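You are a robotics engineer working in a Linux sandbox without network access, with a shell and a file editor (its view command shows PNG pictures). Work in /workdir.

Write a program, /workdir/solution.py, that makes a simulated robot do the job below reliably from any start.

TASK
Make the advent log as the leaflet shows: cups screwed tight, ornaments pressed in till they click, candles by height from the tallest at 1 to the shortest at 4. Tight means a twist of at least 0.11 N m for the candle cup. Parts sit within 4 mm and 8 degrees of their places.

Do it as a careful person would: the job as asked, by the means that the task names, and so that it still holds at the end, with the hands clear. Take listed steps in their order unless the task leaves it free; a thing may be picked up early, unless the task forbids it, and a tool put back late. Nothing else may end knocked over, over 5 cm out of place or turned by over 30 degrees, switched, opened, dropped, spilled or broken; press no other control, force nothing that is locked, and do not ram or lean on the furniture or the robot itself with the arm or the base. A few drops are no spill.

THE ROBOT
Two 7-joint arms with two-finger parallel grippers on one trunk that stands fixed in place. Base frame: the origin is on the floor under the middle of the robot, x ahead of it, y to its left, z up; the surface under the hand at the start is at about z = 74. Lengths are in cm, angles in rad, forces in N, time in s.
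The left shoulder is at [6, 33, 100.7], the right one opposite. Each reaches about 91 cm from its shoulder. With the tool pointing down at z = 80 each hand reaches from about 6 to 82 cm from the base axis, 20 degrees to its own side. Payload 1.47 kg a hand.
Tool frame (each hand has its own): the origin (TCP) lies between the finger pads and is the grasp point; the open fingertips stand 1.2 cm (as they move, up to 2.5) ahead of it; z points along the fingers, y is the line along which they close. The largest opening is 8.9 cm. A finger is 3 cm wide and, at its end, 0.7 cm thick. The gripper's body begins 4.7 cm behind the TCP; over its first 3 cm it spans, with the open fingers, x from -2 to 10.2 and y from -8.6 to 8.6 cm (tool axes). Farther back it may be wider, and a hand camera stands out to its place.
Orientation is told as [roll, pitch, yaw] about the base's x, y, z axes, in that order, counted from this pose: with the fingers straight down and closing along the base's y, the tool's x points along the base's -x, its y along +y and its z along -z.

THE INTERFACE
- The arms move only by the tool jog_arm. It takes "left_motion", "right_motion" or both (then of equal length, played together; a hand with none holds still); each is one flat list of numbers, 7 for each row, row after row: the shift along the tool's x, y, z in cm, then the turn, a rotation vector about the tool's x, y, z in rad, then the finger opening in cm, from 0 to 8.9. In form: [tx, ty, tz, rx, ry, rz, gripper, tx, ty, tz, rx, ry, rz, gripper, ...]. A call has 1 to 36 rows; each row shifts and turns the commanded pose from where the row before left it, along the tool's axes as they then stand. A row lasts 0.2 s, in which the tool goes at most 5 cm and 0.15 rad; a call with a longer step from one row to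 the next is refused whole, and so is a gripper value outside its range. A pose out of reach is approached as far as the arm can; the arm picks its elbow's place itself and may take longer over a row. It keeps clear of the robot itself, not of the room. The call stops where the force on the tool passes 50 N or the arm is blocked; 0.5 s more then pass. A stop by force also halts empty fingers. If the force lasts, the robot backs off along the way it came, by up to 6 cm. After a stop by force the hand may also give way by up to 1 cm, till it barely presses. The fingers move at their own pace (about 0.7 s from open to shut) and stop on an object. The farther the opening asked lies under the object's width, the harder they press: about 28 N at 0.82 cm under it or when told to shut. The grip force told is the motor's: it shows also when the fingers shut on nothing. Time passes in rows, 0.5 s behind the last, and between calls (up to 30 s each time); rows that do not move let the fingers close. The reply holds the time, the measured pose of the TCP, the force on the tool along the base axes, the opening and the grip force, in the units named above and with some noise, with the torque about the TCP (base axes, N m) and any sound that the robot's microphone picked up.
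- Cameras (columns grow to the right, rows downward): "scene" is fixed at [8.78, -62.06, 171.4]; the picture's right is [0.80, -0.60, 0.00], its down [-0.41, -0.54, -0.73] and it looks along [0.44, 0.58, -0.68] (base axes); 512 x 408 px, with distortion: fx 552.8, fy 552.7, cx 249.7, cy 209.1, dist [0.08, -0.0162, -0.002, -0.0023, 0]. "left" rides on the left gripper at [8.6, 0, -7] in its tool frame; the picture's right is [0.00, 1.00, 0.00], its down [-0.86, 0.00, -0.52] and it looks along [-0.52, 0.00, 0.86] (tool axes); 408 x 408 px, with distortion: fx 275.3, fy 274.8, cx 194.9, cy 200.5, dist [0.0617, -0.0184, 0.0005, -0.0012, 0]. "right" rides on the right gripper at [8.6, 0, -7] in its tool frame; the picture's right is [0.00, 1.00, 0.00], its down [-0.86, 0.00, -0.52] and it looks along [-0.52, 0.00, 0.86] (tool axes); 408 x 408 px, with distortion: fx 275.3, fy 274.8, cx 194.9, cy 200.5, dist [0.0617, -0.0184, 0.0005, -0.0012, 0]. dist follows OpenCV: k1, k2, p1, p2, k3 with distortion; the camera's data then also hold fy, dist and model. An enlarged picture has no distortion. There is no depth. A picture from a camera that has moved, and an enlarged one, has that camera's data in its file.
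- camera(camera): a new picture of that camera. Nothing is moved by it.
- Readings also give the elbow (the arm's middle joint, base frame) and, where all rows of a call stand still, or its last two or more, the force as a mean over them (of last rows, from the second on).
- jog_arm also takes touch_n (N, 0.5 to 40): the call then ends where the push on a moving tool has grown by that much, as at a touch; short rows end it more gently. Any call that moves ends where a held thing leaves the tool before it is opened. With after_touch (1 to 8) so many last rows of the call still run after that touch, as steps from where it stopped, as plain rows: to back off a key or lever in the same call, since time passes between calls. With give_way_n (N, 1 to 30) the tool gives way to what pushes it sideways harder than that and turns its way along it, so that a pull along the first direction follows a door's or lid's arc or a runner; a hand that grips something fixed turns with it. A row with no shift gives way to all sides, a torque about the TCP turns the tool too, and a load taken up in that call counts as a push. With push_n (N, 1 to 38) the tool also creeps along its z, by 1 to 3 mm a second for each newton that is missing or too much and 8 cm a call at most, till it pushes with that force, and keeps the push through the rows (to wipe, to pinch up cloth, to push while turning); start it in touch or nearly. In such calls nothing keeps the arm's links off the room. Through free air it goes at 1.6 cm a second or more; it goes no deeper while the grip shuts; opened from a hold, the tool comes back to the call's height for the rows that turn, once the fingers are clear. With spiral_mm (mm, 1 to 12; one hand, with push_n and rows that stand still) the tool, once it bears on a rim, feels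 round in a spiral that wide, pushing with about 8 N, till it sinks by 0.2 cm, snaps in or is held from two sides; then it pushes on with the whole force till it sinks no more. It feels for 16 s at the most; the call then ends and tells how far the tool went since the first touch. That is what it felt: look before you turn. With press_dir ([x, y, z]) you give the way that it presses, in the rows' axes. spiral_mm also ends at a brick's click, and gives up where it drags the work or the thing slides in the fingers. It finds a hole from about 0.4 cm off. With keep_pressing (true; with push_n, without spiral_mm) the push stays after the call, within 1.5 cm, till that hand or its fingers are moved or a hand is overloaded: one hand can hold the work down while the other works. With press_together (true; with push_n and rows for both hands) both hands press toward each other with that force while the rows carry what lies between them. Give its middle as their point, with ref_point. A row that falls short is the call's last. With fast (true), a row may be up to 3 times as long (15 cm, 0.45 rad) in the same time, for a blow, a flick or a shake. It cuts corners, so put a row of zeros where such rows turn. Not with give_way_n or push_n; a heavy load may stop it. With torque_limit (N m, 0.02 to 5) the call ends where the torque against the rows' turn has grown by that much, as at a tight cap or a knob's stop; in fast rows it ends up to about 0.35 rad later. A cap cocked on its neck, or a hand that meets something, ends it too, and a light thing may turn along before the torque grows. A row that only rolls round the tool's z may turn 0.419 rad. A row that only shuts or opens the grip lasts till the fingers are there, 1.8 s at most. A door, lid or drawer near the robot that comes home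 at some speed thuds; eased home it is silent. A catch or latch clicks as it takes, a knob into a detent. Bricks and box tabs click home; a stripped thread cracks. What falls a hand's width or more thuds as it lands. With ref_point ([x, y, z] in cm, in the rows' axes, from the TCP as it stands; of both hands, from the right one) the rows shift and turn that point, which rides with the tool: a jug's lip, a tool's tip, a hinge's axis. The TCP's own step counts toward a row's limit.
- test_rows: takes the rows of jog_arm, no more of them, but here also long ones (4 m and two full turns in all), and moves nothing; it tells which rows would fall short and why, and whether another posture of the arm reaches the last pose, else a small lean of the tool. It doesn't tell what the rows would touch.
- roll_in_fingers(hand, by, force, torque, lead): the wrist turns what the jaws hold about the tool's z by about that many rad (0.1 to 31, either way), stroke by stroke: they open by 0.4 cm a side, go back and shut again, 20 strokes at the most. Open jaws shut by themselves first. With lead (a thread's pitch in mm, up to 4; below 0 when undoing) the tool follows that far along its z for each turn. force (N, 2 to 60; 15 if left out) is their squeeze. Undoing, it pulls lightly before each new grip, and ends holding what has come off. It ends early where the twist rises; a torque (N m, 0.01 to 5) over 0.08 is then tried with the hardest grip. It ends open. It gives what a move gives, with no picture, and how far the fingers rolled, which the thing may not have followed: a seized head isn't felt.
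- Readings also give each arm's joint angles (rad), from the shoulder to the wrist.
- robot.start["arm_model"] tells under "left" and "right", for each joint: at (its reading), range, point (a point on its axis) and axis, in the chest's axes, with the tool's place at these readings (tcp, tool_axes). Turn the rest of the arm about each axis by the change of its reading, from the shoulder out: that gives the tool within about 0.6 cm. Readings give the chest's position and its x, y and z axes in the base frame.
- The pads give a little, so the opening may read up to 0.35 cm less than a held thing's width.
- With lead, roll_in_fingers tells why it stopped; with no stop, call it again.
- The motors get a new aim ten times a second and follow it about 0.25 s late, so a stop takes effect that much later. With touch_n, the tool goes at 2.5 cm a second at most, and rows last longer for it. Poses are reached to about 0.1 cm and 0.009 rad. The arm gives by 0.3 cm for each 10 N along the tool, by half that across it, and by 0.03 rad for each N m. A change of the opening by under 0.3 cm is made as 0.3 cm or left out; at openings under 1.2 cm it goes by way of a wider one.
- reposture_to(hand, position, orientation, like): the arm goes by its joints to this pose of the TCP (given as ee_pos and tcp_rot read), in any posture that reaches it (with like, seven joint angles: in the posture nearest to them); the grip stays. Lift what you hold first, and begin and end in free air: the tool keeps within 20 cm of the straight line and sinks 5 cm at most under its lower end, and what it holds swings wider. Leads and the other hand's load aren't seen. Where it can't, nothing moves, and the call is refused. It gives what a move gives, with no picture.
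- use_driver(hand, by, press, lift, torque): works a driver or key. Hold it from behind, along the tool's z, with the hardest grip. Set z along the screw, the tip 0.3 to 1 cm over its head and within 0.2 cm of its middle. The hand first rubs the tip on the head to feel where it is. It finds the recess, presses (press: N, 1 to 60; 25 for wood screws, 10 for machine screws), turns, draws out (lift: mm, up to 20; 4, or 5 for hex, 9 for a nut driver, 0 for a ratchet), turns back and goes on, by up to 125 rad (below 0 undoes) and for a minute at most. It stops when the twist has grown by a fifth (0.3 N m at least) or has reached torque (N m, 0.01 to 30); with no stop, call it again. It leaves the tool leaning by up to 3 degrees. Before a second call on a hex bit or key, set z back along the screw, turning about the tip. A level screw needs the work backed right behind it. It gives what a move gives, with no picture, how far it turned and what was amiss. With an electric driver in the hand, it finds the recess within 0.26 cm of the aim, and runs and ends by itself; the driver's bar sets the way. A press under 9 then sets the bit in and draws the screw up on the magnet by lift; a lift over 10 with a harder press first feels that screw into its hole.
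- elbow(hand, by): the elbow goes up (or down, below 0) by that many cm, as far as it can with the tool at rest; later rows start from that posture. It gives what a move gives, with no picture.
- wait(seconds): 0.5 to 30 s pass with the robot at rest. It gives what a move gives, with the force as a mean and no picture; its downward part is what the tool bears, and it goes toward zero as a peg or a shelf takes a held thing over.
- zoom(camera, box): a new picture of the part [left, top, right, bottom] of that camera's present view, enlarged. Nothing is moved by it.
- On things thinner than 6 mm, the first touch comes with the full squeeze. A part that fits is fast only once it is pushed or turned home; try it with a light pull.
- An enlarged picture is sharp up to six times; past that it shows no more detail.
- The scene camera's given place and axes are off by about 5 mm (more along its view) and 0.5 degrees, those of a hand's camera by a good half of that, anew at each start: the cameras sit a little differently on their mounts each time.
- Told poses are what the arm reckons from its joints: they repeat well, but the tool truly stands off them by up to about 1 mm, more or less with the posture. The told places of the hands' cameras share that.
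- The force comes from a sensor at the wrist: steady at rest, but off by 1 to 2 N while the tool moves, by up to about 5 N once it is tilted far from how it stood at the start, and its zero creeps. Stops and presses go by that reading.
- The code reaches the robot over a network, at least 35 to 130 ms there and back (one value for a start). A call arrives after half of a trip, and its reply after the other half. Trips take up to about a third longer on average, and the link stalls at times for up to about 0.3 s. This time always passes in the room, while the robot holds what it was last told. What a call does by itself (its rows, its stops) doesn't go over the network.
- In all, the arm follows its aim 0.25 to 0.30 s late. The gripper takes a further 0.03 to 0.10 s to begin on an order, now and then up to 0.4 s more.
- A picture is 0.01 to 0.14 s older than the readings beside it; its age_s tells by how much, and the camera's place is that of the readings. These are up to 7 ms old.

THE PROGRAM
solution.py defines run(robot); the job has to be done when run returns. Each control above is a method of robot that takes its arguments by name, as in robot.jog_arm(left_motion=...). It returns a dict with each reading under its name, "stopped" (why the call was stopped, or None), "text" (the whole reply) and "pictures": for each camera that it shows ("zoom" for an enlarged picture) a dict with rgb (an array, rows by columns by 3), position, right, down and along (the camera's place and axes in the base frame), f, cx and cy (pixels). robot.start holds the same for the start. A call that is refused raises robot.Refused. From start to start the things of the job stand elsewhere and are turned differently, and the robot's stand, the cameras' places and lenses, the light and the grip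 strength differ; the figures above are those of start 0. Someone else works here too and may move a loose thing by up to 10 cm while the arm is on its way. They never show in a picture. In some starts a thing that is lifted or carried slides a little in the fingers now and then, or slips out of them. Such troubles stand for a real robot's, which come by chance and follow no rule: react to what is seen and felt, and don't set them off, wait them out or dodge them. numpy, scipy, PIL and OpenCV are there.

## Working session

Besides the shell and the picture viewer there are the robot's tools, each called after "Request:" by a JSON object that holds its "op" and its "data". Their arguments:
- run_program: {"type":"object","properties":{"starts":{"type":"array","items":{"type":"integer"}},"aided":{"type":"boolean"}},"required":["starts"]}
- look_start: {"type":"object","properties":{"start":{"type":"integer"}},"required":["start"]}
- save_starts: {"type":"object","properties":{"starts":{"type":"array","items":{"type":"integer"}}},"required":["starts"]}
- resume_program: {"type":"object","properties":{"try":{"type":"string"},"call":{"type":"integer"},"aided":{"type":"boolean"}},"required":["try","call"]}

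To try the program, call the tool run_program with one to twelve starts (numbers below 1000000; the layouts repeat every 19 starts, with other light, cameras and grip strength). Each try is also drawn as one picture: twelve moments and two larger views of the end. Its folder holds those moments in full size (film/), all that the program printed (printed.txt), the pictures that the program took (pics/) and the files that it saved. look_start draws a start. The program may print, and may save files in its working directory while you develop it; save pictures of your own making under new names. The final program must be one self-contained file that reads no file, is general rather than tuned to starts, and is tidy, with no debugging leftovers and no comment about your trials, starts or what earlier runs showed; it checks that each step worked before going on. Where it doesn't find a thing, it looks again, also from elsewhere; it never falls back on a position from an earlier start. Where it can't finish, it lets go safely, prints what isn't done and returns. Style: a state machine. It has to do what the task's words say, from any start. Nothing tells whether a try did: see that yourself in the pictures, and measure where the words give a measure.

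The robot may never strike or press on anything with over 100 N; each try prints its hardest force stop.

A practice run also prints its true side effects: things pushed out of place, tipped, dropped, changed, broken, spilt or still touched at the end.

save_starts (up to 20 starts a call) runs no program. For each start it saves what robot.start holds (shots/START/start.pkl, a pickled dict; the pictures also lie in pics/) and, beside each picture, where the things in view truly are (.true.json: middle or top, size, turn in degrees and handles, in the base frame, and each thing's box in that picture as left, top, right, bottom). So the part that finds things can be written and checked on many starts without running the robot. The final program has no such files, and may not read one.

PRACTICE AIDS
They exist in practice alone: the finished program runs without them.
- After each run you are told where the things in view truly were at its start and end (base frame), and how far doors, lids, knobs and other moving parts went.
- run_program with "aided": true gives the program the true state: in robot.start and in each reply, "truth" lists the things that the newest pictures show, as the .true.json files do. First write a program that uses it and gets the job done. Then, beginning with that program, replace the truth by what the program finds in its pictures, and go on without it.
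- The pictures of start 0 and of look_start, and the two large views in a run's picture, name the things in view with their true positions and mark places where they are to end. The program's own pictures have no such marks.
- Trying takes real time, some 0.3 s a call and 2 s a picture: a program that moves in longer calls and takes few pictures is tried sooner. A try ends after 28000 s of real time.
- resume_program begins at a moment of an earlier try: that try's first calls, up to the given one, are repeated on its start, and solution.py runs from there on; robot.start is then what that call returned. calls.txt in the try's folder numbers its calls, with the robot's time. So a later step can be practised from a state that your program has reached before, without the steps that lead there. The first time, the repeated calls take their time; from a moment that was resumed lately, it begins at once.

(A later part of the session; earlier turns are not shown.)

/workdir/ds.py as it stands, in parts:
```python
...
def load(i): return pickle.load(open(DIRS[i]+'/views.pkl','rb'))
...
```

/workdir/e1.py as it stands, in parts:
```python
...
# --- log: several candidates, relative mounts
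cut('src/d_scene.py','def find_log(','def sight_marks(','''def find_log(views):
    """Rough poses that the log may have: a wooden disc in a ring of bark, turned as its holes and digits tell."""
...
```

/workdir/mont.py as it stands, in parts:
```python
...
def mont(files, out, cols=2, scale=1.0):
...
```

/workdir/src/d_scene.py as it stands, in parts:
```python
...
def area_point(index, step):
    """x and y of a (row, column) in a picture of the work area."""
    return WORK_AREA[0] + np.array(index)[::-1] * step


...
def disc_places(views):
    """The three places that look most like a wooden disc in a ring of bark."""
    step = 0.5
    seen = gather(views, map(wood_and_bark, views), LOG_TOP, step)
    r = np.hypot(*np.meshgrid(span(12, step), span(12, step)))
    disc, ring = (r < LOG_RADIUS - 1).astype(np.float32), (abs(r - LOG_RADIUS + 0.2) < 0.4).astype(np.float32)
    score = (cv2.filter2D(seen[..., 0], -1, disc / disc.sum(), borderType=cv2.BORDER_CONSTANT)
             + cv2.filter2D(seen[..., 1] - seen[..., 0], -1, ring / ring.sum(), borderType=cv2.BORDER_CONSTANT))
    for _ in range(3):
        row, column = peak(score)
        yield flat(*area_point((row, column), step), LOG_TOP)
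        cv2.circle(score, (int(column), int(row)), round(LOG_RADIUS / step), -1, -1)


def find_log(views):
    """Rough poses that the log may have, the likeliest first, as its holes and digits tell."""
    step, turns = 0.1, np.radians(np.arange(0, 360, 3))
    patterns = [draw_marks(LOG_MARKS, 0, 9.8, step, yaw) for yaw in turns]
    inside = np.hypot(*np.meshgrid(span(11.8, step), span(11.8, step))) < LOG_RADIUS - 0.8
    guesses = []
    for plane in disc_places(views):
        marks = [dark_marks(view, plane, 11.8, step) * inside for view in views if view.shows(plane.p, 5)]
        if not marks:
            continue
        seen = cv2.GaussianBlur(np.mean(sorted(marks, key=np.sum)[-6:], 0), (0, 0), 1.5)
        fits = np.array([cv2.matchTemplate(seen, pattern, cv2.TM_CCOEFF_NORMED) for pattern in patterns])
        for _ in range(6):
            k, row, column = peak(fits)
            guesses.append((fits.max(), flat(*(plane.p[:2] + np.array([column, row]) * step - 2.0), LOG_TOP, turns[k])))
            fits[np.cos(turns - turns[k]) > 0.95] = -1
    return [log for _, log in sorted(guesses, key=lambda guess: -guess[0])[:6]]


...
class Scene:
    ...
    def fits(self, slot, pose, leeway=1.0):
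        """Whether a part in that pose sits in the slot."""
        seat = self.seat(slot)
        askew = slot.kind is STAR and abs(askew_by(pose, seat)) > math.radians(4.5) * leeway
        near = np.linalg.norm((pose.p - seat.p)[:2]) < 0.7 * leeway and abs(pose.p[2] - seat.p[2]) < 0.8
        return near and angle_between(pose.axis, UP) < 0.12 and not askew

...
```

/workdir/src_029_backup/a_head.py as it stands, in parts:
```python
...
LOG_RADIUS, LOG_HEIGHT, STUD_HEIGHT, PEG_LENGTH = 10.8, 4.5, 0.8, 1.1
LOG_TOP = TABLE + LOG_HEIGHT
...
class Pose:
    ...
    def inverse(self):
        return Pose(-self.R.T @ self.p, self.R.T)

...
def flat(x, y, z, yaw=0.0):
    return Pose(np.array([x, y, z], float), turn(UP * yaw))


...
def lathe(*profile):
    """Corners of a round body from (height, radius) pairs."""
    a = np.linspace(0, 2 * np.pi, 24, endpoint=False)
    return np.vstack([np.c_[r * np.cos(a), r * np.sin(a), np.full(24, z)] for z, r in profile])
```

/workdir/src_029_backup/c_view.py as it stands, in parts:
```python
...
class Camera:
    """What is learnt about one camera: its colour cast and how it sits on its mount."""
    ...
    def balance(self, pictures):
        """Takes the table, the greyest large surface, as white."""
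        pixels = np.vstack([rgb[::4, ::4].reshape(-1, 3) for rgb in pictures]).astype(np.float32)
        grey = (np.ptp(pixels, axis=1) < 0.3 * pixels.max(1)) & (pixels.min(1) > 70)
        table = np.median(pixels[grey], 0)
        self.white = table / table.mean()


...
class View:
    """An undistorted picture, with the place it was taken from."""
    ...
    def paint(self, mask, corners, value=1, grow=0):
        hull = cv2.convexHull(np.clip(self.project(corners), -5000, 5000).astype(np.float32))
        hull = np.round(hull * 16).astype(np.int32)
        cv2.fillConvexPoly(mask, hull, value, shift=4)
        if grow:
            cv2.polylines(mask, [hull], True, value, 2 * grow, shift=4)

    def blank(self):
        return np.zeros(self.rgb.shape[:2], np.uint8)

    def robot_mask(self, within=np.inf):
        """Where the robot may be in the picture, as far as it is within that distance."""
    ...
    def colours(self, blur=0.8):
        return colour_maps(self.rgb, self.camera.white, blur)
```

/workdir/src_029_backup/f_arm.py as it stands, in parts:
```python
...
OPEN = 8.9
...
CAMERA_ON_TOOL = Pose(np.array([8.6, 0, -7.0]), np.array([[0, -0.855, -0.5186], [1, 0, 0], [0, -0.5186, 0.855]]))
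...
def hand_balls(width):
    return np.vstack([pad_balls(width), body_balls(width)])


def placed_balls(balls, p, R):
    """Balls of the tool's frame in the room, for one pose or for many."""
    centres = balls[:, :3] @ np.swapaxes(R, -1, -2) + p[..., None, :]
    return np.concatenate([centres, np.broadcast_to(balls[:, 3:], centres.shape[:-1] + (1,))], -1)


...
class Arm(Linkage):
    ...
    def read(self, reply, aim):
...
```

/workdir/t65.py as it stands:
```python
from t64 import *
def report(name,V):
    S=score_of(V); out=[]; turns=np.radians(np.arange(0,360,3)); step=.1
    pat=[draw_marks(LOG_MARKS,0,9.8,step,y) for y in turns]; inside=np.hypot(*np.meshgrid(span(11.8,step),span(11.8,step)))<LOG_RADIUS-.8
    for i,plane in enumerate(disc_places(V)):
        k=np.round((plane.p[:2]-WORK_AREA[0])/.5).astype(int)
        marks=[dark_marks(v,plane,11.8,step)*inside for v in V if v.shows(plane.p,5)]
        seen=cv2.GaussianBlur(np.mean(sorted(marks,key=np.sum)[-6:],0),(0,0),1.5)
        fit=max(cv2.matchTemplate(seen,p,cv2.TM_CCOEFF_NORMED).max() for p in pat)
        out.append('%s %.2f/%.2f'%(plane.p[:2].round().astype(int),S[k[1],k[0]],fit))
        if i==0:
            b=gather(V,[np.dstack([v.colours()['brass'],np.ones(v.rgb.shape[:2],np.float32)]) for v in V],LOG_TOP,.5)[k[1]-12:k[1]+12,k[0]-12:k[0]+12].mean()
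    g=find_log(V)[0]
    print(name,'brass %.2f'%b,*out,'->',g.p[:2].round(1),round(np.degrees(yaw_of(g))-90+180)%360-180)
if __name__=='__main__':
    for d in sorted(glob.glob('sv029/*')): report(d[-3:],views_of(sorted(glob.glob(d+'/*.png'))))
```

```bash
cd /workdir && cat ed.py && python3 - <<'E'
import re
p='src/d_scene.py'; s=open(p).read()
s=s.replace('''    """The three places that look most like a wooden disc in a ring of bark."""''','''    """The three places that look most like a wooden disc in a ring of bark, each with its score."""''')
s=s.replace("        yield flat(*area_point((row, column), step), LOG_TOP)\n","        yield score.max(), flat(*area_point((row, column), step), LOG_TOP)\n")
s=s.replace('''the likeliest first, as its holes and digits tell."""''','''the likeliest first, as its outline, holes and digits tell."""''')
s=s.replace("    for plane in disc_places(views):\n","    for score, plane in disc_places(views):\n")
s=s.replace("        if not marks:\n            continue\n        seen = cv2.GaussianBlur","        if score < 0.4 or not marks:\n            continue\n        seen = cv2.GaussianBlur")
s=s.replace("""            guesses.append((fits.max(), flat(*(plane.p[:2] + np.array([column, row]) * step - 2.0), LOG_TOP, turns[k])))
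""","""            x, y = plane.p[:2] + np.array([column, row]) * step - 2.0
            guesses.append((score + fits.max(), flat(x, y, LOG_TOP, turns[k])))
""")
open(p,'w').write(s)
s=open('t65.py').read().replace("for i,plane in enumerate(disc_places(V))","for i,(_,plane) in enumerate(disc_places(V))"); open('t65.py','w').write(s)
E
time python3 t65.py
```

```text
def sub(p,*pairs):
    p='/workdir/'+p; s=open(p).read()
    for a,b in zip(pairs[::2],pairs[1::2]):
        assert s.count(a)==1,(p,s.count(a),a)
        s=s.replace(a,b)
    open(p,'w').write(s)
def cut(p,start,end,new):
    p='/workdir/'+p; s=open(p).read(); assert s.count(start)==1,(p,s.count(start),start); i=s.index(start); j=s.index(end,i) if end else len(s)
    open(p,'w').write(s[:i]+new+s[j:])
324 brass 0.06 [60 -8] 0.92/0.42 [ 60 -32] 0.54/0.30 [60 21] 0.54/0.13 -> [59.8 -7.3] -90
325 brass 0.09 [62  9] 0.91/0.38 [60 36] 0.59/0.19 [ 62 -17] 0.54/0.37 -> [62.3  8.5] -93
326 brass 0.47 [59 -6] 0.99/0.26 [ 61 -32] 0.56/0.30 [59 18] 0.52/0.26 -> [58.7 -6.6] -93
327 brass 0.32 [62  3] 1.15/0.46 [66 30] 0.57/0.20 [ 66 -22] 0.56/0.25 -> [62.3  3. ] -12
328 brass 0.19 [60 -1] 1.06/0.51 [59 22] 0.56/0.19 [ 61 -25] 0.54/0.25 -> [60.2 -0.7] -96
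329 brass 0.31 [64 -8] 1.00/0.54 [ 67 -31] 0.51/0.17 [64 20] 0.50/0.27 -> [64.  -7.3] 6
330 brass 0.63 [52 10] 0.78/0.26 [ 62 -18] 0.52/0.19 [58 32] 0.50/0.12 -> [53.2  8.8] 75
331 brass 0.07 [60  2] 0.92/0.46 [66 29] 0.58/0.25 [ 66 -22] 0.54/0.20 -> [59.7  2.2] -93
332 brass 0.37 [66  5] 0.89/0.43 [64 28] 0.57/0.23 [ 68 -20] 0.54/0.29 -> [65.5  4.8] -87
340 brass 0.03 [68  3] 1.05/0.45 [64 28] 0.56/0.23 [ 66 -21] 0.55/0.27 -> [68.6  2.9] -90
341 brass 0.05 [57  0] 1.09/0.53 [60 24] 0.64/0.29 [ 62 -27] 0.57/0.33 -> [57.2  0.4] -90
342 brass 0.45 [66  6] 0.99/0.29 [ 68 -17] 0.54/0.28 [61 32] 0.50/0.32 -> [66.   6.3] -87
real	0m39.251s
user	0m38.117s
sys	0m1.320s
```

```bash
cd /workdir && cat src/e_find.py; ls v330 | head -50; ls shots | wc -l; ls runs | tail -30; df -h . | tail -1
```

```text
# ---------------------------------------------------------------- finding the parts

COLOURS = ('brass', 'red', 'brown', 'pale', 'peg')
VOXEL = 0.5


def read_colours(view, scene, point=None, held=False):
    """Stores for each colour where the view shows it (228), shows none of it (28) or cannot tell (128).

    In a view of the part at one point the other parts are known, so their colours count as ground.
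    Seen from nearly straight above, level brass glares white, so white tells nothing."""
    def closed(image, cm):
        size = int(cm * scale / 2) * 2 + 3
        return cv2.morphologyEx(image, cv2.MORPH_CLOSE, cv2.getStructuringElement(cv2.MORPH_ELLIPSE, (size, size)))

    pose, known = view.pose, point is not None
    if point is None:
        point = pose.p + pose.axis * (pose.p[2] - TABLE) / max(-pose.axis[2], 0.5)
    scale = view.scale(point)
    maps, clear = view.colours(max(0.8, 0.035 * scale)), 1 - view.robot_mask(view.f / scale - 4 if held else np.inf)
    if known and unit(pose.p - point)[2] > 0.85:
        clear = clear * ramp(view.rgb[..., :2].min(2).astype(np.float32), 240, 225)
    dark_sides, log_face, view.log_mask = view.blank(), view.blank(), view.blank()
    for board in scene.board_solids:
        view.paint(dark_sides, board.pose(grid(*[(-h, h) for h in board.half + 0.1])))
        view.paint(dark_sides, board.pose(grid(*[(-h, h) for h in board.half[:2] - 0.25], [board.half[2]])), 0)
    view.paint(view.log_mask, log_corners(scene.log))
    view.paint(log_face, scene.log(lathe((0, LOG_RADIUS - 0.9))))
    dark_sides = (dark_sides | view.log_mask) > log_face
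    brass, red, brown = maps['brass'], closed(maps['red'], 0.5), closed(maps['brown'] * ~dark_sides, 0.5)
    ground, brown = np.clip(1 - brass - red - brown, 0, 1) * clear, brown * clear
    bright = ground * np.clip(1 - maps['black'] - np.where(dark_sides, closed(maps['brown'], 0.5), maps['brown']), 0, 1)
    light = cv2.GaussianBlur(view.rgb[..., 0].astype(np.float32), (0, 0), 1.0)
    peg = maps['tan'] * np.maximum(ramp(light / (closed(light, 0.9) + 1), 0.85, 0.7), closed(1 - maps['tan'], 0.9))
    stem = 2 * maps['stem'] - 1 if known else 2 * maps['pale'] + maps['wood'] - 1
    if held:
        ground = np.clip(1 - brass - red, 0, 1) * clear
    layers = (brass - ground - known * red, red - ground - known * brass,
              brown - bright * (1 - maps['pale']) - known * np.maximum(brass, red),
              (ground if held else bright) * stem, (ground if held else bright) * (2 * peg - 1))
    view.evidence = {colour: (100 * np.clip(layer, -1, 1) + 128.5).astype(np.uint8)
                     for colour, layer in zip(COLOURS, layers)}
    return view


def visible_pieces(kind, pose, scene):
    """The part's pieces in the room, less what is sunk in a hole; scene is None for a part in the air."""
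    sunk = scene.floor_under(pose.p, 0.3) - pose.p[2] if scene and pose.axis[2] > 0.95 else 0.0
    sunk = sunk if sunk < 1.6 else 0.0
    return [(colour, pose(np.maximum(corners, [-9, -9, sunk]))) for colour, corners in kind.pieces
            if corners[:, 2].max() > sunk + 0.3]


def outline(view, pieces):
    """For each piece: its colour, and points of the part's outline with their outward normals in the picture."""
    hulls, spacing, eye = [], max(0.25 * view.scale(pieces[0][1][0]), 3), view.pose
    for colour, corners in pieces:
        uv = view.project(corners, eye)
        order = cv2.convexHull(uv.astype(np.float32), returnPoints=False)[:, 0]
        order = np.append(order, order[0])
        edges = np.diff(uv[order], axis=0)
        hulls.append((colour, corners[order], uv[order], unit(edges[:, ::-1] * [1, -1]), np.hypot(*edges.T) + 1e-9))
    for k, (colour, corners, uv, normals, lengths) in enumerate(hulls):
        ends = np.cumsum(lengths)
        along = np.arange(spacing / 2, ends[-1], spacing)
        edge = np.searchsorted(ends, along)
        back = ((ends[edge] - along) / lengths[edge])[:, None]
        pixels = uv[edge] * back + uv[edge + 1] * (1 - back)
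        free = np.ones(len(edge), bool)
        for _, _, other, walls, _ in hulls[:k] + hulls[k + 1:]:
            free &= (pixels @ walls.T - np.sum(other[:-1] * walls, 1)).max(1, initial=-1) > 0.1
        if free.any():
            yield colour, (corners[edge] * back + corners[edge + 1] * (1 - back))[free], normals[edge[free]]


def hidden_by(platforms, points, eye):
    """Which points lie behind the top of a board or of the log."""
    hidden = np.zeros(len(points), bool)
    for solid in platforms:
        below = solid.pose.p[2] + solid.half[-1] - points[:, 2]
        if below.max() > 0.01:
            crossing = points + (eye - points) * (below / (eye[2] - points[:, 2]))[:, None]
            hidden |= (below > 0.01) & (solid.distance(crossing) < 0.15)
    return hidden


def edge_misses(view, pieces, reach, platforms):
    """Outline points, the direction in space in which each is measured, its miss in cm and its weight."""
    eye, scale = view.pose, view.scale(pieces[0][1][0])
    step = max(reach * scale / 8, 0.6)
    steps = np.arange(-11, 12) * step
    edges = list(outline(view, pieces))
    if not edges:
        return np.zeros((0, 8))
    profiles = np.vstack([view.sample(view.evidence[colour], view.project(points, eye)[:, None]
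                                      + steps[:, None] * normals[:, None], 128) for colour, points, normals in edges])
    points, normals = (np.vstack([edge[k] for edge in edges]) for k in (1, 2))
    sums = np.cumsum(profiles - 128.0, 1) / 300
    inside, outside = sums[:, 3:-3] - sums[:, :-6], sums[:, 6:] - sums[:, 3:-3]
    contrast, each = inside - outside, np.arange(len(points))
    best = np.argmax(contrast[:, 1:-1] - 0.03 * abs(np.arange(-7, 8)), 1) + 1
    a, b, c = (contrast[each, best + k] for k in (-1, 0, 1))
    miss = (best - 7.5 + np.clip((c - a) / (2 * np.maximum(2 * b - a - c, 0.05)), -1, 1)) * step
    weight = np.clip(np.minimum(inside[each, best], -outside[each, best]), 0, 1) * ~hidden_by(platforms, points, eye.p)
    ways = np.c_[normals, -np.sum(normals * (view.project(points, eye) - view.centre), 1) / view.f] @ eye.R.T
    return np.c_[points, ways, miss * ((points - eye.p) @ eye.axis) / view.f, weight / (0.03 + 1 / scale) ** 2]


FREE, UPRIGHT = np.array([20, 20, 20, 40, 40, 40.0]), np.array([20, 20, 1e9, 1e9, 1e9, 40])
REACHES = (0.7, 0.7, 0.5, 0.4, 0.3, 0.2, 0.2)


def fit_part(kind, pose, views, scene, stiffness=FREE, reaches=REACHES, trust=0.0):
    """Moves the pose till the part's outline lies on the colour edges of all views; trust holds it back."""
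    platforms, first = scene.platforms if scene else [], pose
    for reach in reaches:
        pieces = visible_pieces(kind, pose, scene)
        rows = np.vstack([edge_misses(view, pieces, reach, platforms) for view in views])
        middle, corners = pose(UP * kind.body), np.vstack([corners for _, corners in pieces])
        lowest = corners[corners[:, 2].argmin()]
        if scene and abs(gap := scene.floor_under(middle) + 0.03 - lowest[2]) < 0.7:
            rows = np.vstack([rows, [*lowest, *UP, gap, 4000]])
        miss = rows[:, 6]
        J = np.c_[rows[:, 3:6], np.cross(rows[:, :3] - middle, rows[:, 3:6])]
        x, pull = np.zeros(6), trust * np.r_[first(UP * kind.body) - middle, rotvec_of(first.R @ pose.R.T)]
        for softness in (1.0, 0.4, 0.25):
            weight = rows[:, 7] / (1 + ((miss - J @ x) / (softness * reach)) ** 2)
            x = np.linalg.solve(J.T @ (J * weight[:, None]) + np.diag(stiffness + trust), J.T @ (weight * miss) + pull)
        pose = pose.turned(x[3:], middle).shifted(x[:3])
    return pose


def support(views, kind, pose, scene):
    """Over all views, in cm2: the part's area that shows its colours less what shows none; the area that tells."""
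    middle, pieces = pose(UP * kind.body), visible_pieces(kind, pose, scene)
    total = np.zeros(2)
    for view in views:
        labels, eye = view.blank(), view.pose
        for colour, corners in pieces if (eye.p - middle) @ pose.axis > 0 else pieces[::-1]:
            view.paint(labels, corners, COLOURS.index(colour) + 1)
        x, y, w, h = cv2.boundingRect(labels)
        window = np.s_[y:y + h, x:x + w]
        for colour, share in ((kind.colour, 1.0), ('pale', 0.4 if scene else 0.8), ('peg', 0.0 if scene else 0.8)):
            seen = (view.evidence[colour][window] - 128.0) * (labels[window] == COLOURS.index(colour) + 1) / 100
            if middle[2] < LOG_TOP:
                seen = np.maximum(seen, view.log_mask[window] - 1.0)
            total += np.array([seen.sum(), np.abs(seen).sum()]) * share / view.scale(middle) ** 2
    return total


def convincing(seen, area=1.5, share=0.55):
    agrees, tells = seen
    return agrees > max(share * tells, area)


def plausibility(kind, pose, scene):
    """1 for a part that rests on something, less for one that floats or is sunk into something."""
    corners = np.vstack([corners for _, corners in visible_pieces(kind, pose, scene)])
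    gap = min(corners[:, 2].min() - TABLE, *(solid.distance(corners).min() for solid in scene.platforms))
    return 1 / (1 + max(abs(gap) - 0.35, 0))


def fit_lying(kind, pose, views, scene):
    """Fits a part in any pose; gives its support, weighed by how plausible the pose is, and the pose."""
    pose = fit_part(kind, pose, views, scene)
    return support(views, kind, pose, scene) * [plausibility(kind, pose, scene), 1], pose


def fit_standing(kind, pose, views, scene):
    """The same for each way in which the part could stand upright there, on something or in a hole."""
    middle = pose(UP * kind.body)
    floors = {scene.floor_under(middle, margin) for margin in (-0.5, 1.0)}
    depths = {'cup': [0], 'candle': [0, CUP_FLOOR]}.get(kind.family, [PEG_LENGTH, kind.loose])
    for floor, depth in itertools.product(floors, depths):
        foot = floor + depth if kind in CANDLES and floor == LOG_TOP else floor - depth
        if foot >= TABLE and abs(foot + kind.body - middle[2]) < 1.8:
            fitted = fit_part(kind, flat(*middle[:2], foot, yaw_of(pose)), views, scene, UPRIGHT)
            yield support(views, kind, fitted, scene) * [1.08 if depth else 1.04, 1], fitted


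def fit_held(kind, pose, views, tool):
    """Fits a part in the fingers, where it may have turned between the pads or slid; gives its support and pose."""
    def fitted(guess, reaches, trust):
        fit = fit_part(kind, guess, views, None, reaches=reaches, trust=trust)
        return support(views, kind, fit, None), fit

    def merit(fit):
        return fit[0][0] * (1 - 0.15 * angle_between(fit[1].axis, pose.axis))

    pivot = pose(UP * np.clip(pose.inverse()(tool(UP * 1.5))[2], 0, kind.length - 1))
    guesses = [pose.turned(tool.R @ (roll, swing, 0), pivot) for roll, swing in grid(span(0.4, 0.4), span(0.6, 0.3))]
    guesses += [pose.shifted(-UP * slide) for slide in (0.7, -0.7, 1.4)]
    rough = sorted((fitted(guess, (1.0, 0.7, 0.7, 0.5), 50) for guess in guesses), key=merit)
    moved = max((fitted(fit, REACHES, 50) for _, fit in rough[-3:]), key=merit)
    unmoved = fitted(pose, REACHES, np.repeat([500, 3000], 3))
    return moved if merit(moved) > 1.05 * merit(unmoved) else unmoved


def resting_turns(kind):
    """Ways in which the part may stand, lie or lean."""
    degrees = {'cup': (40, 86, 135, 180), 'cone': (45, 78, 105, 140), 'toadstool': (35, 70, 99, 127, 157, 180),
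               'star': (55, 78, 93), 'candle': (75, 90)}[kind.family]
    spins = np.radians((0, 45, 90, 135)) if kind is STAR else (0,)
    count = 24 if kind.family in ('star', 'candle') else 12
    headings = np.linspace(0, 2 * np.pi, count, endpoint=False)
    turns = [leaning(0, heading) for heading in (headings[:count // 2] if kind is STAR else [0])]
    turns += [leaning(math.radians(tilt), heading, spin) for tilt in degrees for spin in spins
              for heading in (headings if tilt < 180 else [0])]
    return np.array(turns)


def inner_points(kind):
    """Points that fill the part's coloured body, from its middle."""
    points = grid(span(2.5, VOXEL), span(2.5, VOXEL), np.arange(VOXEL / 2, kind.length, VOXEL))
    inside = np.min([solid.distance(points) for solid in kind.solids], 0) < -0.15
    lowest = min(corners[:, 2].min() for colour, corners in kind.pieces if colour == kind.colour)
    return points[inside & (points[:, 2] > lowest)] - UP * kind.body


class Votes:
    """For each small cube over the table, how well the views agree that it has a part's colour."""

    def __init__(self, views, scene):
        self.origin = np.append(WORK_AREA[0], TABLE + VOXEL / 2)
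        heights = self.origin[2] + np.arange(36) * VOXEL
        agree = tell = 0
        for view in views:
            high = np.dstack([view.evidence[colour] for colour in COLOURS[:3]]).astype(np.int16) - 128
            low = np.where(view.log_mask[..., None], np.maximum(high, 0), high)
            seen = np.array([view.on_plane(low if z < LOG_TOP else high, *area_plane(z), VOXEL) for z in heights])
            agree, tell = agree + seen, tell + np.abs(seen)
        self.volume = ((3 * agree - tell) / (2 * tell + np.float32(200))).transpose(3, 2, 1, 0)
        lumps = uniform_filter(np.maximum(self.volume, 0), (0, 3, 3, 3))
        self.seeds = np.argwhere(lumps > 0.25)
        self.strengths = lumps[tuple(self.seeds.T)]
        self.places = self.origin + self.seeds[:, 1:] * VOXEL
        for solid in scene.platforms + scene.leaflet_solids:
            self.clear(solid, 0.0)

    def clear(self, solid, margin):
        gone = solid.distance(self.places) < margin
        self.strengths[gone] = 0
        self.volume[tuple(self.seeds[gone].T)] = 0

    def best(self, colours):
        """The colour and place of the strongest lump of these colours, and its strength."""
        strengths = self.strengths * np.isin(self.seeds[:, 0], [COLOURS.index(colour) for colour in colours])
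        if not strengths.any():
            return None, None, 0
        k = strengths.argmax()
        return COLOURS[self.seeds[k, 0]], self.places[k], strengths[k]

    def climb(self, kind, seed):
        """The poses near the seed in which the part takes in most votes."""
        volume, turns = self.volume[COLOURS.index(kind.colour)], resting_turns(kind)
        filling = inner_points(kind)
        shapes = filling[::len(filling) // 70 | 1] @ turns.transpose(0, 2, 1) / VOXEL
        middles = np.tile((seed - self.origin) / VOXEL, (len(turns), 1))
        for _ in range(14):
            moves = np.concatenate([np.tile(np.vstack([[0, 0, 0], np.eye(3), -np.eye(3)]), (len(turns), 1, 1)),
                                    turns[:, None, :, 2] * [[2], [-2]]], 1)
            index = np.round((middles[:, None] + moves)[:, :, None] + shapes[:, None]).astype(int)
            inside = np.clip(index, 0, np.array(volume.shape) - 1)
            votes = np.where(index[..., 2] < 0, -0.5, volume[inside[..., 0], inside[..., 1], inside[..., 2]]).sum(2)
            if not votes.argmax(1).any():
                break
            middles += moves[np.arange(len(turns)), votes.argmax(1)]
        return [Pose(self.origin + middles[k] * VOXEL - turns[k][:, 2] * kind.body, turns[k])
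                for k in np.argsort(-votes.max(1))[:5 if kind is STAR else 1]]


def best_pose(kind, guesses, views, scene):
    """Fits the part from each guess, then from the other resting turns that look best; (support, pose)."""
    def best():
        return max(fits, key=lambda fit: fit[0][0])

    def merit(pose):
        return -support(views, kind, pose, scene)[0] * plausibility(kind, pose, scene)

    fits = [fit_lying(kind, pose, views, scene) for pose in guesses]
    if kind not in CANDLES:
        middle = best()[1](UP * kind.body)
        others = sorted((Pose(middle - R[:, 2] * kind.body, R) for R in resting_turns(kind)), key=merit)
        others = sorted((fit_part(kind, pose, views, scene, FREE, (1.0, 0.7)) for pose in others[:10]), key=merit)
        fits += [fit_lying(kind, pose, views, scene) for pose in others[:2]]
    pose = best()[1]
    if kind is CUP or (kind.family in ('cone', 'candle') and abs(pose.axis[2]) < 0.8):
        fits.append(fit_lying(kind, pose.turned(pose.R[:, 0] * np.pi, pose(UP * kind.body)), views, scene))
    fits += fit_standing(kind, pose, views, scene)
    return best()


def silhouette(view, part):
    mask = view.blank()
    for _, corners in part.kind.pieces:
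        view.paint(mask, part.pose(corners), grow=1)
    return mask > 0


def explain_away(part, view, in_front=None):
    """Takes a part's own pixels out of a view, so that they count for no other, nor against one that it hides.

    A part that is known to be in front of it keeps its pixels."""
    mask = silhouette(view, part) & ~silhouette(view, in_front) if in_front else silhouette(view, part)
    for colour, image in view.evidence.items():
        image[mask & np.where(image < 128, not in_front, colour in (part.kind.colour, 'brown'))] = 128


def may_hide(other, part, eye):
    points = part.pose(np.outer(np.linspace(0, part.kind.length, 5), UP))
    lines = points + unit(eye - points) * np.arange(0, 25, 0.7)[:, None, None]
    return min(solid.distance(lines).min() for solid in other.solids) < 1.4


def find_parts(views, scene, wanted, known=()):
    """Looks for the wanted kinds of parts, besides the known parts, in views from several places."""
    for view in views:
        read_colours(view, scene)
        for part in known:
            explain_away(part, view)
    votes, wanted, found = Votes(views, scene), list(wanted), []
    for solid in [solid for part in known for solid in part.solids]:
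        votes.clear(solid, 0.5)
    for _ in range(80):
        colour, seed, strength = votes.best({kind.colour for kind in wanted})
        if strength < 0.25:
            break
        near = [view for view in views if view.shows(seed, 1.0)]
        if sum(view.sample(view.evidence[colour], view.project(seed)[None, None], 128) > 160 for view in near) >= 2:
            kinds = [kind for kind in dict.fromkeys(wanted) if kind.colour == colour]
            fits = [(*best_pose(kind, votes.climb(kind, seed), near, scene), kind) for kind in kinds]
            seen, pose, kind = max(fits, key=lambda fit: fit[0][0])
            if convincing(seen, 7.0):
                found.append(Part(kind, pose))
                wanted.remove(kind)
                for view in views:
                    explain_away(found[-1], view)
                for solid in found[-1].solids:
                    votes.clear(solid, 0.7)
        votes.clear(rod(-1, 1, 1).moved(flat(*seed)), 0.0)
    return found
004_zoom.json
004_zoom.png
005_zoom.json
005_zoom.png
006_zoom.json
006_zoom.png
007_zoom.json
007_zoom.png
008_zoom.json
008_zoom.png
010_zoom.json
010_zoom.png
011_zoom.json
011_zoom.png
012_zoom.json
012_zoom.png
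013_zoom.json
013_zoom.png
014_zoom.json
014_zoom.png
017_zoom.json
017_zoom.png
018_zoom.json
018_zoom.png
019_zoom.json
019_zoom.png
020_zoom.json
020_zoom.png
021_zoom.json
021_zoom.png
025_zoom.json
025_zoom.png
026_zoom.json
026_zoom.png
027_zoom.json
027_zoom.png
028_zoom.json
028_zoom.png
029_zoom.json
029_zoom.png
031_zoom.json
031_zoom.png
032_zoom.json
032_zoom.png
033_zoom.json
033_zoom.png
034_zoom.json
034_zoom.png
035_zoom.json
035_zoom.png
27
025_start316
025_start317
025_start318
025_start319
025_start320
025_start321
025_start322
025_start323
026_start303
026_start304
026_start310
026_start317
026_start318
026_start320
026_start321
026_start323
027_start321
028_start321
029_start324
029_start325
029_start326
029_start327
029_start328
029_start329
029_start330
029_start331
029_start332
029_start340
029_start341
029_start342
/dev/vda        252G  7.1G   75G   9% /
```

```bash
cd /workdir && cat dlib.py mont.py; ls runs/029_start330/ runs/029_start330/pics | head -70; ls runs/029_start330/pics | wc -l; ls sv029/330 | head -3; ls sv029/330 | wc -l; ls v330 | wc -l; ls runs/029_start342/pics | wc -l
```

```text
from dev import *
import json,os
K={k.name:k for k in KIT}
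def unpack(t):
    l,b,fl,P=t
    return Scene(Pose(*l),l[0][1]+58,[Pose(*x) for x in b],Pose(*fl),[Part(K[n],Pose(p,R)) for n,p,R in P])
def load_scene(f): return unpack(pickle.load(open(f,'rb')))
def dload(run,start,n):
    D_='runs/%03d_start%d/'%(run,start); d=pickle.load(open(D_+'d%03d.pkl'%n,'rb')); V=[]
    for v in d['views']:
        if len(v)>5: pic=dict(v[5]); pic['rgb']=cv2.imdecode(pic['rgb'],1)
        else:
            Z=[int(l.split()[0]) for l in open(D_+'calls.txt') if 'zoom' in l]; F=sorted(glob.glob(D_+'pics/*_zoom.png'),key=lambda f:int(os.path.basename(f).split('_')[0]))
            f=F[Z.index(v[0])][:-4] if v[0] in Z and Z.index(v[0])<len(F) else ''
            if not os.path.exists(f+'.png'): return None
            pic=json.load(open(f+'.json')); pic['rgb']=cv2.imread(f+'.png')[...,::-1]
        V.append(View(pic,Camera(v[1],Pose(v[2],v[3])),v[4].astype(float)))
    sc=unpack(d['scene']); k=K[d['kind']]; poses=[q and Pose(*q) for q in d['poses']]
    return k,poses,V,sc,d['truth']
def bench_at(start,sc):
    b=Bench(FakeRobot(start)); b.scene=sc
    for a in b.arms: a.q=a.home; a.pose=a.aim=a.tool_at(a.q)
    return b
import sys, cv2, numpy as np
def mont(files, out, cols=2, scale=1.0):
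    ims=[cv2.imread(f) if isinstance(f,str) else f for f in files]
    if scale!=1: ims=[cv2.resize(i,None,fx=scale,fy=scale,interpolation=cv2.INTER_CUBIC if scale>1 else cv2.INTER_AREA) for i in ims]
    h=max(i.shape[0] for i in ims); w=max(i.shape[1] for i in ims)
    rows=(len(ims)+cols-1)//cols
    M=np.zeros((rows*h,cols*w,3),np.uint8)
    for k,i in enumerate(ims):
        M[k//cols*h:k//cols*h+i.shape[0],k%cols*w:k%cols*w+i.shape[1]]=i
    cv2.imwrite(out,M)
if __name__=='__main__':
    mont(sys.argv[4:],sys.argv[1],int(sys.argv[2]),float(sys.argv[3]))
runs/029_start330/:
calls.txt
film
film.png
pics
printed.txt
solution.py

runs/029_start330/pics:
000_left.json
000_left.png
000_right.json
000_right.png
000_scene.json
000_scene.png
004_zoom.json
004_zoom.png
005_zoom.json
005_zoom.png
006_zoom.json
006_zoom.png
007_zoom.json
007_zoom.png
008_zoom.json
008_zoom.png
010_zoom.json
010_zoom.png
011_zoom.json
011_zoom.png
012_zoom.json
012_zoom.png
013_zoom.json
013_zoom.png
014_zoom.json
014_zoom.png
017_zoom.json
017_zoom.png
018_zoom.json
018_zoom.png
019_zoom.json
019_zoom.png
020_zoom.json
020_zoom.png
021_zoom.json
021_zoom.png
025_zoom.json
025_zoom.png
026_zoom.json
026_zoom.png
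027_zoom.json
027_zoom.png
028_zoom.json
028_zoom.png
029_zoom.json
029_zoom.png
031_zoom.json
031_zoom.png
032_zoom.json
032_zoom.png
033_zoom.json
033_zoom.png
034_zoom.json
034_zoom.png
035_zoom.json
035_zoom.png
038_zoom.json
038_zoom.png
039_zoom.json
039_zoom.png
040_zoom.json
1094
004_zoom.json
004_zoom.png
005_zoom.json
68
136
316
```

```bash
cd /workdir && cat > t66.py <<'E'
from t64 import *
from mont import mont
import sys
def all_views(F):
    cams=[Camera(),Camera()]; P=[]
    for f in F:
        pic=json.load(open(f[:-4]+'.json')); pic['rgb']=cv2.imread(f)[...,::-1].copy(); P.append(pic)
    for h in (0,1): cams[h].balance([P[15*h+k]['rgb'] for k in (0,5,10)])
    V=[]
    for i,pic in enumerate(P[:34]):
        eye=Pose(np.array(pic['position']),np.array([pic['right'],pic['down'],pic['along']]).T); T=eye@CAMERA_ON_TOOL.inverse()
        V.append(View(pic,cams[i//15 if i<30 else int(i<32)],placed_balls(hand_balls(OPEN),T.p,T.R)))
    return V
if __name__=='__main__':
    V=all_views(sorted(glob.glob('sv029/%s/*.png'%sys.argv[1])))
    ims=[]
    for i in map(int,sys.argv[2:]):
        v=V[i]; m=v.colours(); ims+=[v.rgb[...,::-1],(np.dstack([m['pale'],m['wood'],m['brass']])*255).astype(np.uint8)]
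    print(V[0].camera.white,V[15].camera.white,ims[0].shape)
    mont([cv2.resize(i,(408,408)) for i in ims],'/tmp/o.png',4)
E
python3 t66.py 330 0 5 10 15 20 25
```

```text
[1.016 1.    0.984] [0.985 0.998 1.018] (408, 408, 3)
```

View /tmp/o.png

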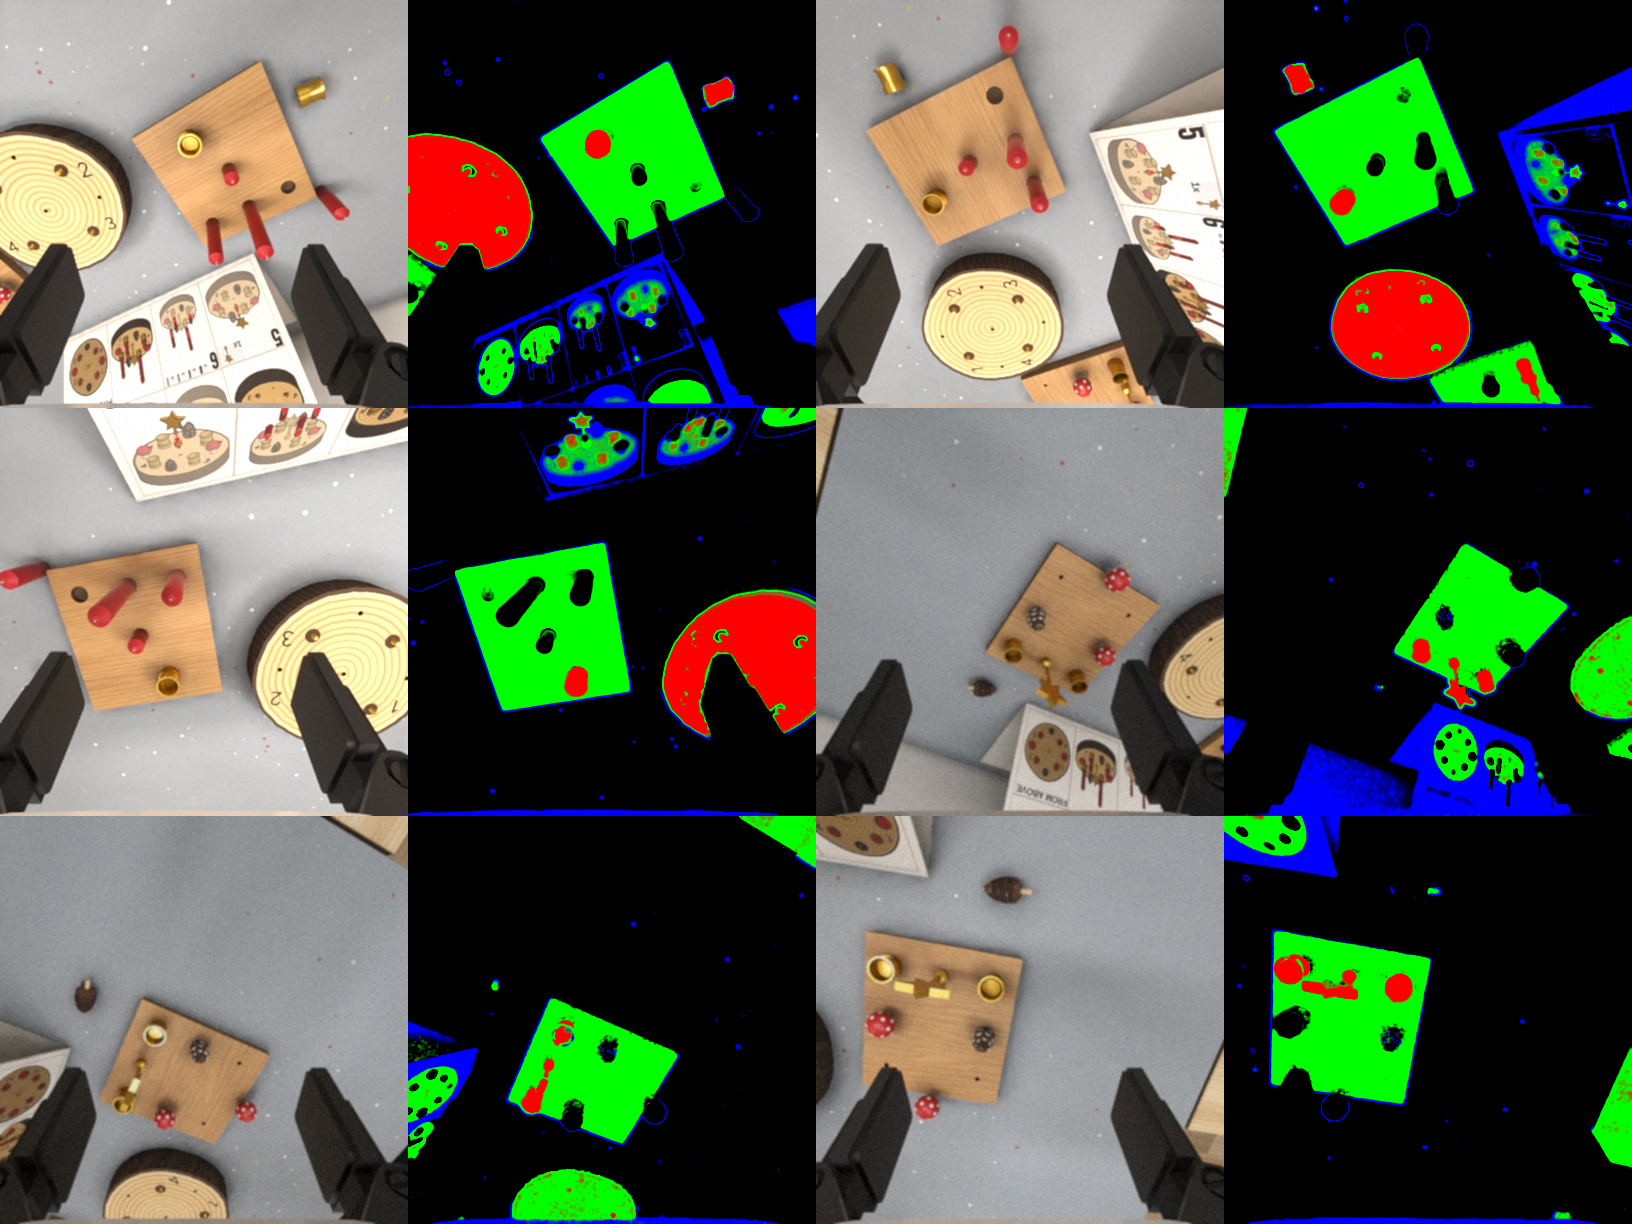

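```bash
cd /workdir && cat > t67.py <<'E'
from t66 import *
for d in sorted(glob.glob('sv029/*')):
    V=all_views(sorted(glob.glob(d+'/*.png'))); log=find_log(V[:30])[0]
    for i in range(30,34):
        v=V[i]; m=v.blank(); v.paint(m,log(lathe((0,LOG_RADIUS-1.5)))); m=(m>0)&(v.robot_mask()==0)
        if m.sum()<500:
            v=V[[20,15,5,10][i-30]]; m=v.blank(); v.paint(m,log(lathe((0,LOG_RADIUS-1.5)))); m=(m>0)&(v.robot_mask()==0)
        raw=cv2.GaussianBlur(v.rgb.astype(np.float32),(0,0),.8); r,g,b=cv2.split(raw/v.camera.white); y,o=(g-b)/(r+8),(r-g)/(r+8)
        print(d[-3:],i,'rgb',np.median(raw[m],0).round(),'r10',np.percentile(raw[m][:,0],10).round(),'y',np.percentile(y[m],[10,50,90]).round(2),'o',np.percentile(o[m],[10,50,90]).round(2),'brass %.2f'%v.colours()['brass'][m].mean(),'pale %.2f'%v.colours()['pale'][m].mean())
E
python3 t67.py; python3 t66.py 342 30 31 32 33
```

```text
324 30 rgb [234. 191. 137.] r10 206.0 y [0.22 0.23 0.26] o [0.15 0.17 0.21] brass 0.06 pale 0.00
324 31 rgb [226. 183. 131.] r10 200.0 y [0.22 0.23 0.26] o [0.16 0.18 0.21] brass 0.01 pale 0.00
324 32 rgb [211. 177. 128.] r10 179.0 y [0.22 0.22 0.26] o [0.13 0.16 0.21] brass 0.14 pale 0.00
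324 33 rgb [191. 158. 114.] r10 165.0 y [0.22 0.23 0.26] o [0.15 0.17 0.21] brass 0.01 pale 0.00
325 30 rgb [206. 178. 126.] r10 175.0 y [0.23 0.24 0.27] o [0.15 0.18 0.22] brass 0.04 pale 0.00
325 31 rgb [197. 169. 119.] r10 168.0 y [0.23 0.24 0.28] o [0.17 0.18 0.22] brass 0.01 pale 0.00
325 32 rgb [238. 204. 146.] r10 208.0 y [0.22 0.23 0.26] o [0.13 0.16 0.21] brass 0.16 pale 0.00
325 33 rgb [218. 185. 132.] r10 192.0 y [0.22 0.23 0.26] o [0.15 0.17 0.21] brass 0.02 pale 0.00
326 30 rgb [254. 220. 155.] r10 234.0 y [0.23 0.25 0.26] o [0.06 0.14 0.2 ] brass 0.58 pale 0.00
326 31 rgb [243. 201. 142.] r10 217.0 y [0.22 0.23 0.26] o [0.16 0.18 0.21] brass 0.03 pale 0.00
326 32 rgb [254. 241. 174.] r10 241.0 y [0.21 0.25 0.27] o [0.01 0.05 0.18] brass 0.86 pale 0.00
326 33 rgb [254. 225. 162.] r10 232.0 y [0.23 0.24 0.26] o [0.05 0.11 0.2 ] brass 0.69 pale 0.00
327 30 rgb [210. 178. 128.] r10 183.0 y [0.22 0.23 0.26] o [0.15 0.17 0.22] brass 0.05 pale 0.00
327 31 rgb [218. 183. 131.] r10 190.0 y [0.22 0.23 0.26] o [0.16 0.18 0.22] brass 0.01 pale 0.00
327 32 rgb [251. 220. 154.] r10 222.0 y [0.22 0.23 0.26] o [0.09 0.14 0.21] brass 0.53 pale 0.00
327 33 rgb [252. 216. 151.] r10 221.0 y [0.22 0.23 0.27] o [0.13 0.16 0.21] brass 0.25 pale 0.00
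328 30 rgb [252. 221. 159.] r10 221.0 y [0.23 0.24 0.27] o [0.09 0.16 0.21] brass 0.35 pale 0.00
328 31 rgb [253. 223. 161.] r10 224.0 y [0.23 0.24 0.27] o [0.11 0.16 0.21] brass 0.35 pale 0.00
328 32 rgb [227. 225. 173.] r10 195.0 y [0.21 0.22 0.25] o [0.14 0.17 0.21] brass 0.04 pale 0.00
328 33 rgb [199. 195. 150.] r10 170.0 y [0.21 0.22 0.25] o [0.16 0.17 0.21] brass 0.01 pale 0.00
329 30 rgb [232. 195. 137.] r10 203.0 y [0.23 0.24 0.27] o [0.12 0.16 0.21] brass 0.30 pale 0.00
329 31 rgb [236. 196. 137.] r10 207.0 y [0.23 0.24 0.27] o [0.15 0.17 0.22] brass 0.03 pale 0.00
329 32 rgb [227. 198. 141.] r10 198.0 y [0.22 0.23 0.26] o [0.11 0.15 0.2 ] brass 0.39 pale 0.00
329 33 rgb [204. 174. 123.] r10 178.0 y [0.22 0.23 0.26] o [0.14 0.16 0.21] brass 0.09 pale 0.00
330 30 rgb [226. 190. 136.] r10 192.0 y [0.23 0.24 0.25] o [0.15 0.17 0.19] brass 0.09 pale 0.00
330 31 rgb [217. 181. 129.] r10 198.0 y [0.23 0.24 0.25] o [0.15 0.17 0.2 ] brass 0.05 pale 0.00
330 32 rgb [252. 237. 169.] r10 246.0 y [0.24 0.26 0.26] o [0.01 0.04 0.09] brass 0.97 pale 0.00
330 33 rgb [253. 244. 175.] r10 239.0 y [0.23 0.26 0.27] o [-0.01  0.02  0.09] brass 0.95 pale 0.00
331 30 rgb [225. 193. 140.] r10 193.0 y [0.23 0.24 0.27] o [0.16 0.18 0.23] brass 0.02 pale 0.00
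331 31 rgb [205. 175. 127.] r10 176.0 y [0.22 0.23 0.27] o [0.17 0.19 0.22] brass 0.01 pale 0.00
331 32 rgb [204. 174. 123.] r10 177.0 y [0.22 0.23 0.26] o [0.14 0.16 0.2 ] brass 0.14 pale 0.00
331 33 rgb [201. 170. 120.] r10 177.0 y [0.22 0.23 0.26] o [0.15 0.17 0.2 ] brass 0.02 pale 0.00
332 30 rgb [218. 190. 142.] r10 187.0 y [0.22 0.23 0.26] o [0.14 0.17 0.22] brass 0.06 pale 0.00
332 31 rgb [201. 174. 129.] r10 173.0 y [0.22 0.23 0.26] o [0.16 0.18 0.22] brass 0.01 pale 0.00
332 32 rgb [254. 236. 174.] r10 229.0 y [0.23 0.24 0.26] o [0.05 0.1  0.2 ] brass 0.72 pale 0.00
332 33 rgb [232. 201. 147.] r10 201.0 y [0.22 0.23 0.26] o [0.15 0.17 0.21] brass 0.03 pale 0.00
340 30 rgb [221. 186. 130.] r10 190.0 y [0.23 0.24 0.27] o [0.15 0.18 0.22] brass 0.03 pale 0.00
340 31 rgb [222. 186. 129.] r10 191.0 y [0.23 0.23 0.27] o [0.16 0.18 0.22] brass 0.01 pale 0.00
340 32 rgb [203. 175. 122.] r10 175.0 y [0.22 0.23 0.27] o [0.15 0.17 0.22] brass 0.04 pale 0.00
340 33 rgb [208. 179. 125.] r10 180.0 y [0.22 0.23 0.27] o [0.16 0.17 0.22] brass 0.01 pale 0.00
341 30 rgb [227. 195. 144.] r10 193.0 y [0.22 0.23 0.26] o [0.15 0.17 0.22] brass 0.05 pale 0.00
341 31 rgb [219. 187. 137.] r10 189.0 y [0.22 0.23 0.27] o [0.16 0.18 0.22] brass 0.01 pale 0.00
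341 32 rgb [208. 174. 126.] r10 180.0 y [0.22 0.23 0.26] o [0.14 0.17 0.21] brass 0.07 pale 0.00
341 33 rgb [200. 165. 119.] r10 175.0 y [0.22 0.23 0.26] o [0.16 0.18 0.22] brass 0.01 pale 0.00
342 30 rgb [210. 178. 125.] r10 181.0 y [0.23 0.24 0.27] o [0.15 0.18 0.22] brass 0.06 pale 0.00
342 31 rgb [236. 200. 141.] r10 204.0 y [0.23 0.24 0.27] o [0.16 0.18 0.22] brass 0.05 pale 0.00
342 32 rgb [249. 209. 147.] r10 220.0 y [0.22 0.23 0.26] o [0.11 0.16 0.21] brass 0.34 pale 0.00
342 33 rgb [254. 226. 158.] r10 238.0 y [0.24 0.25 0.27] o [0.07 0.11 0.2 ] brass 0.72 pale 0.00
[1.007 1.007 0.985] [0.974 1.01  1.016] (408, 408, 3)
```

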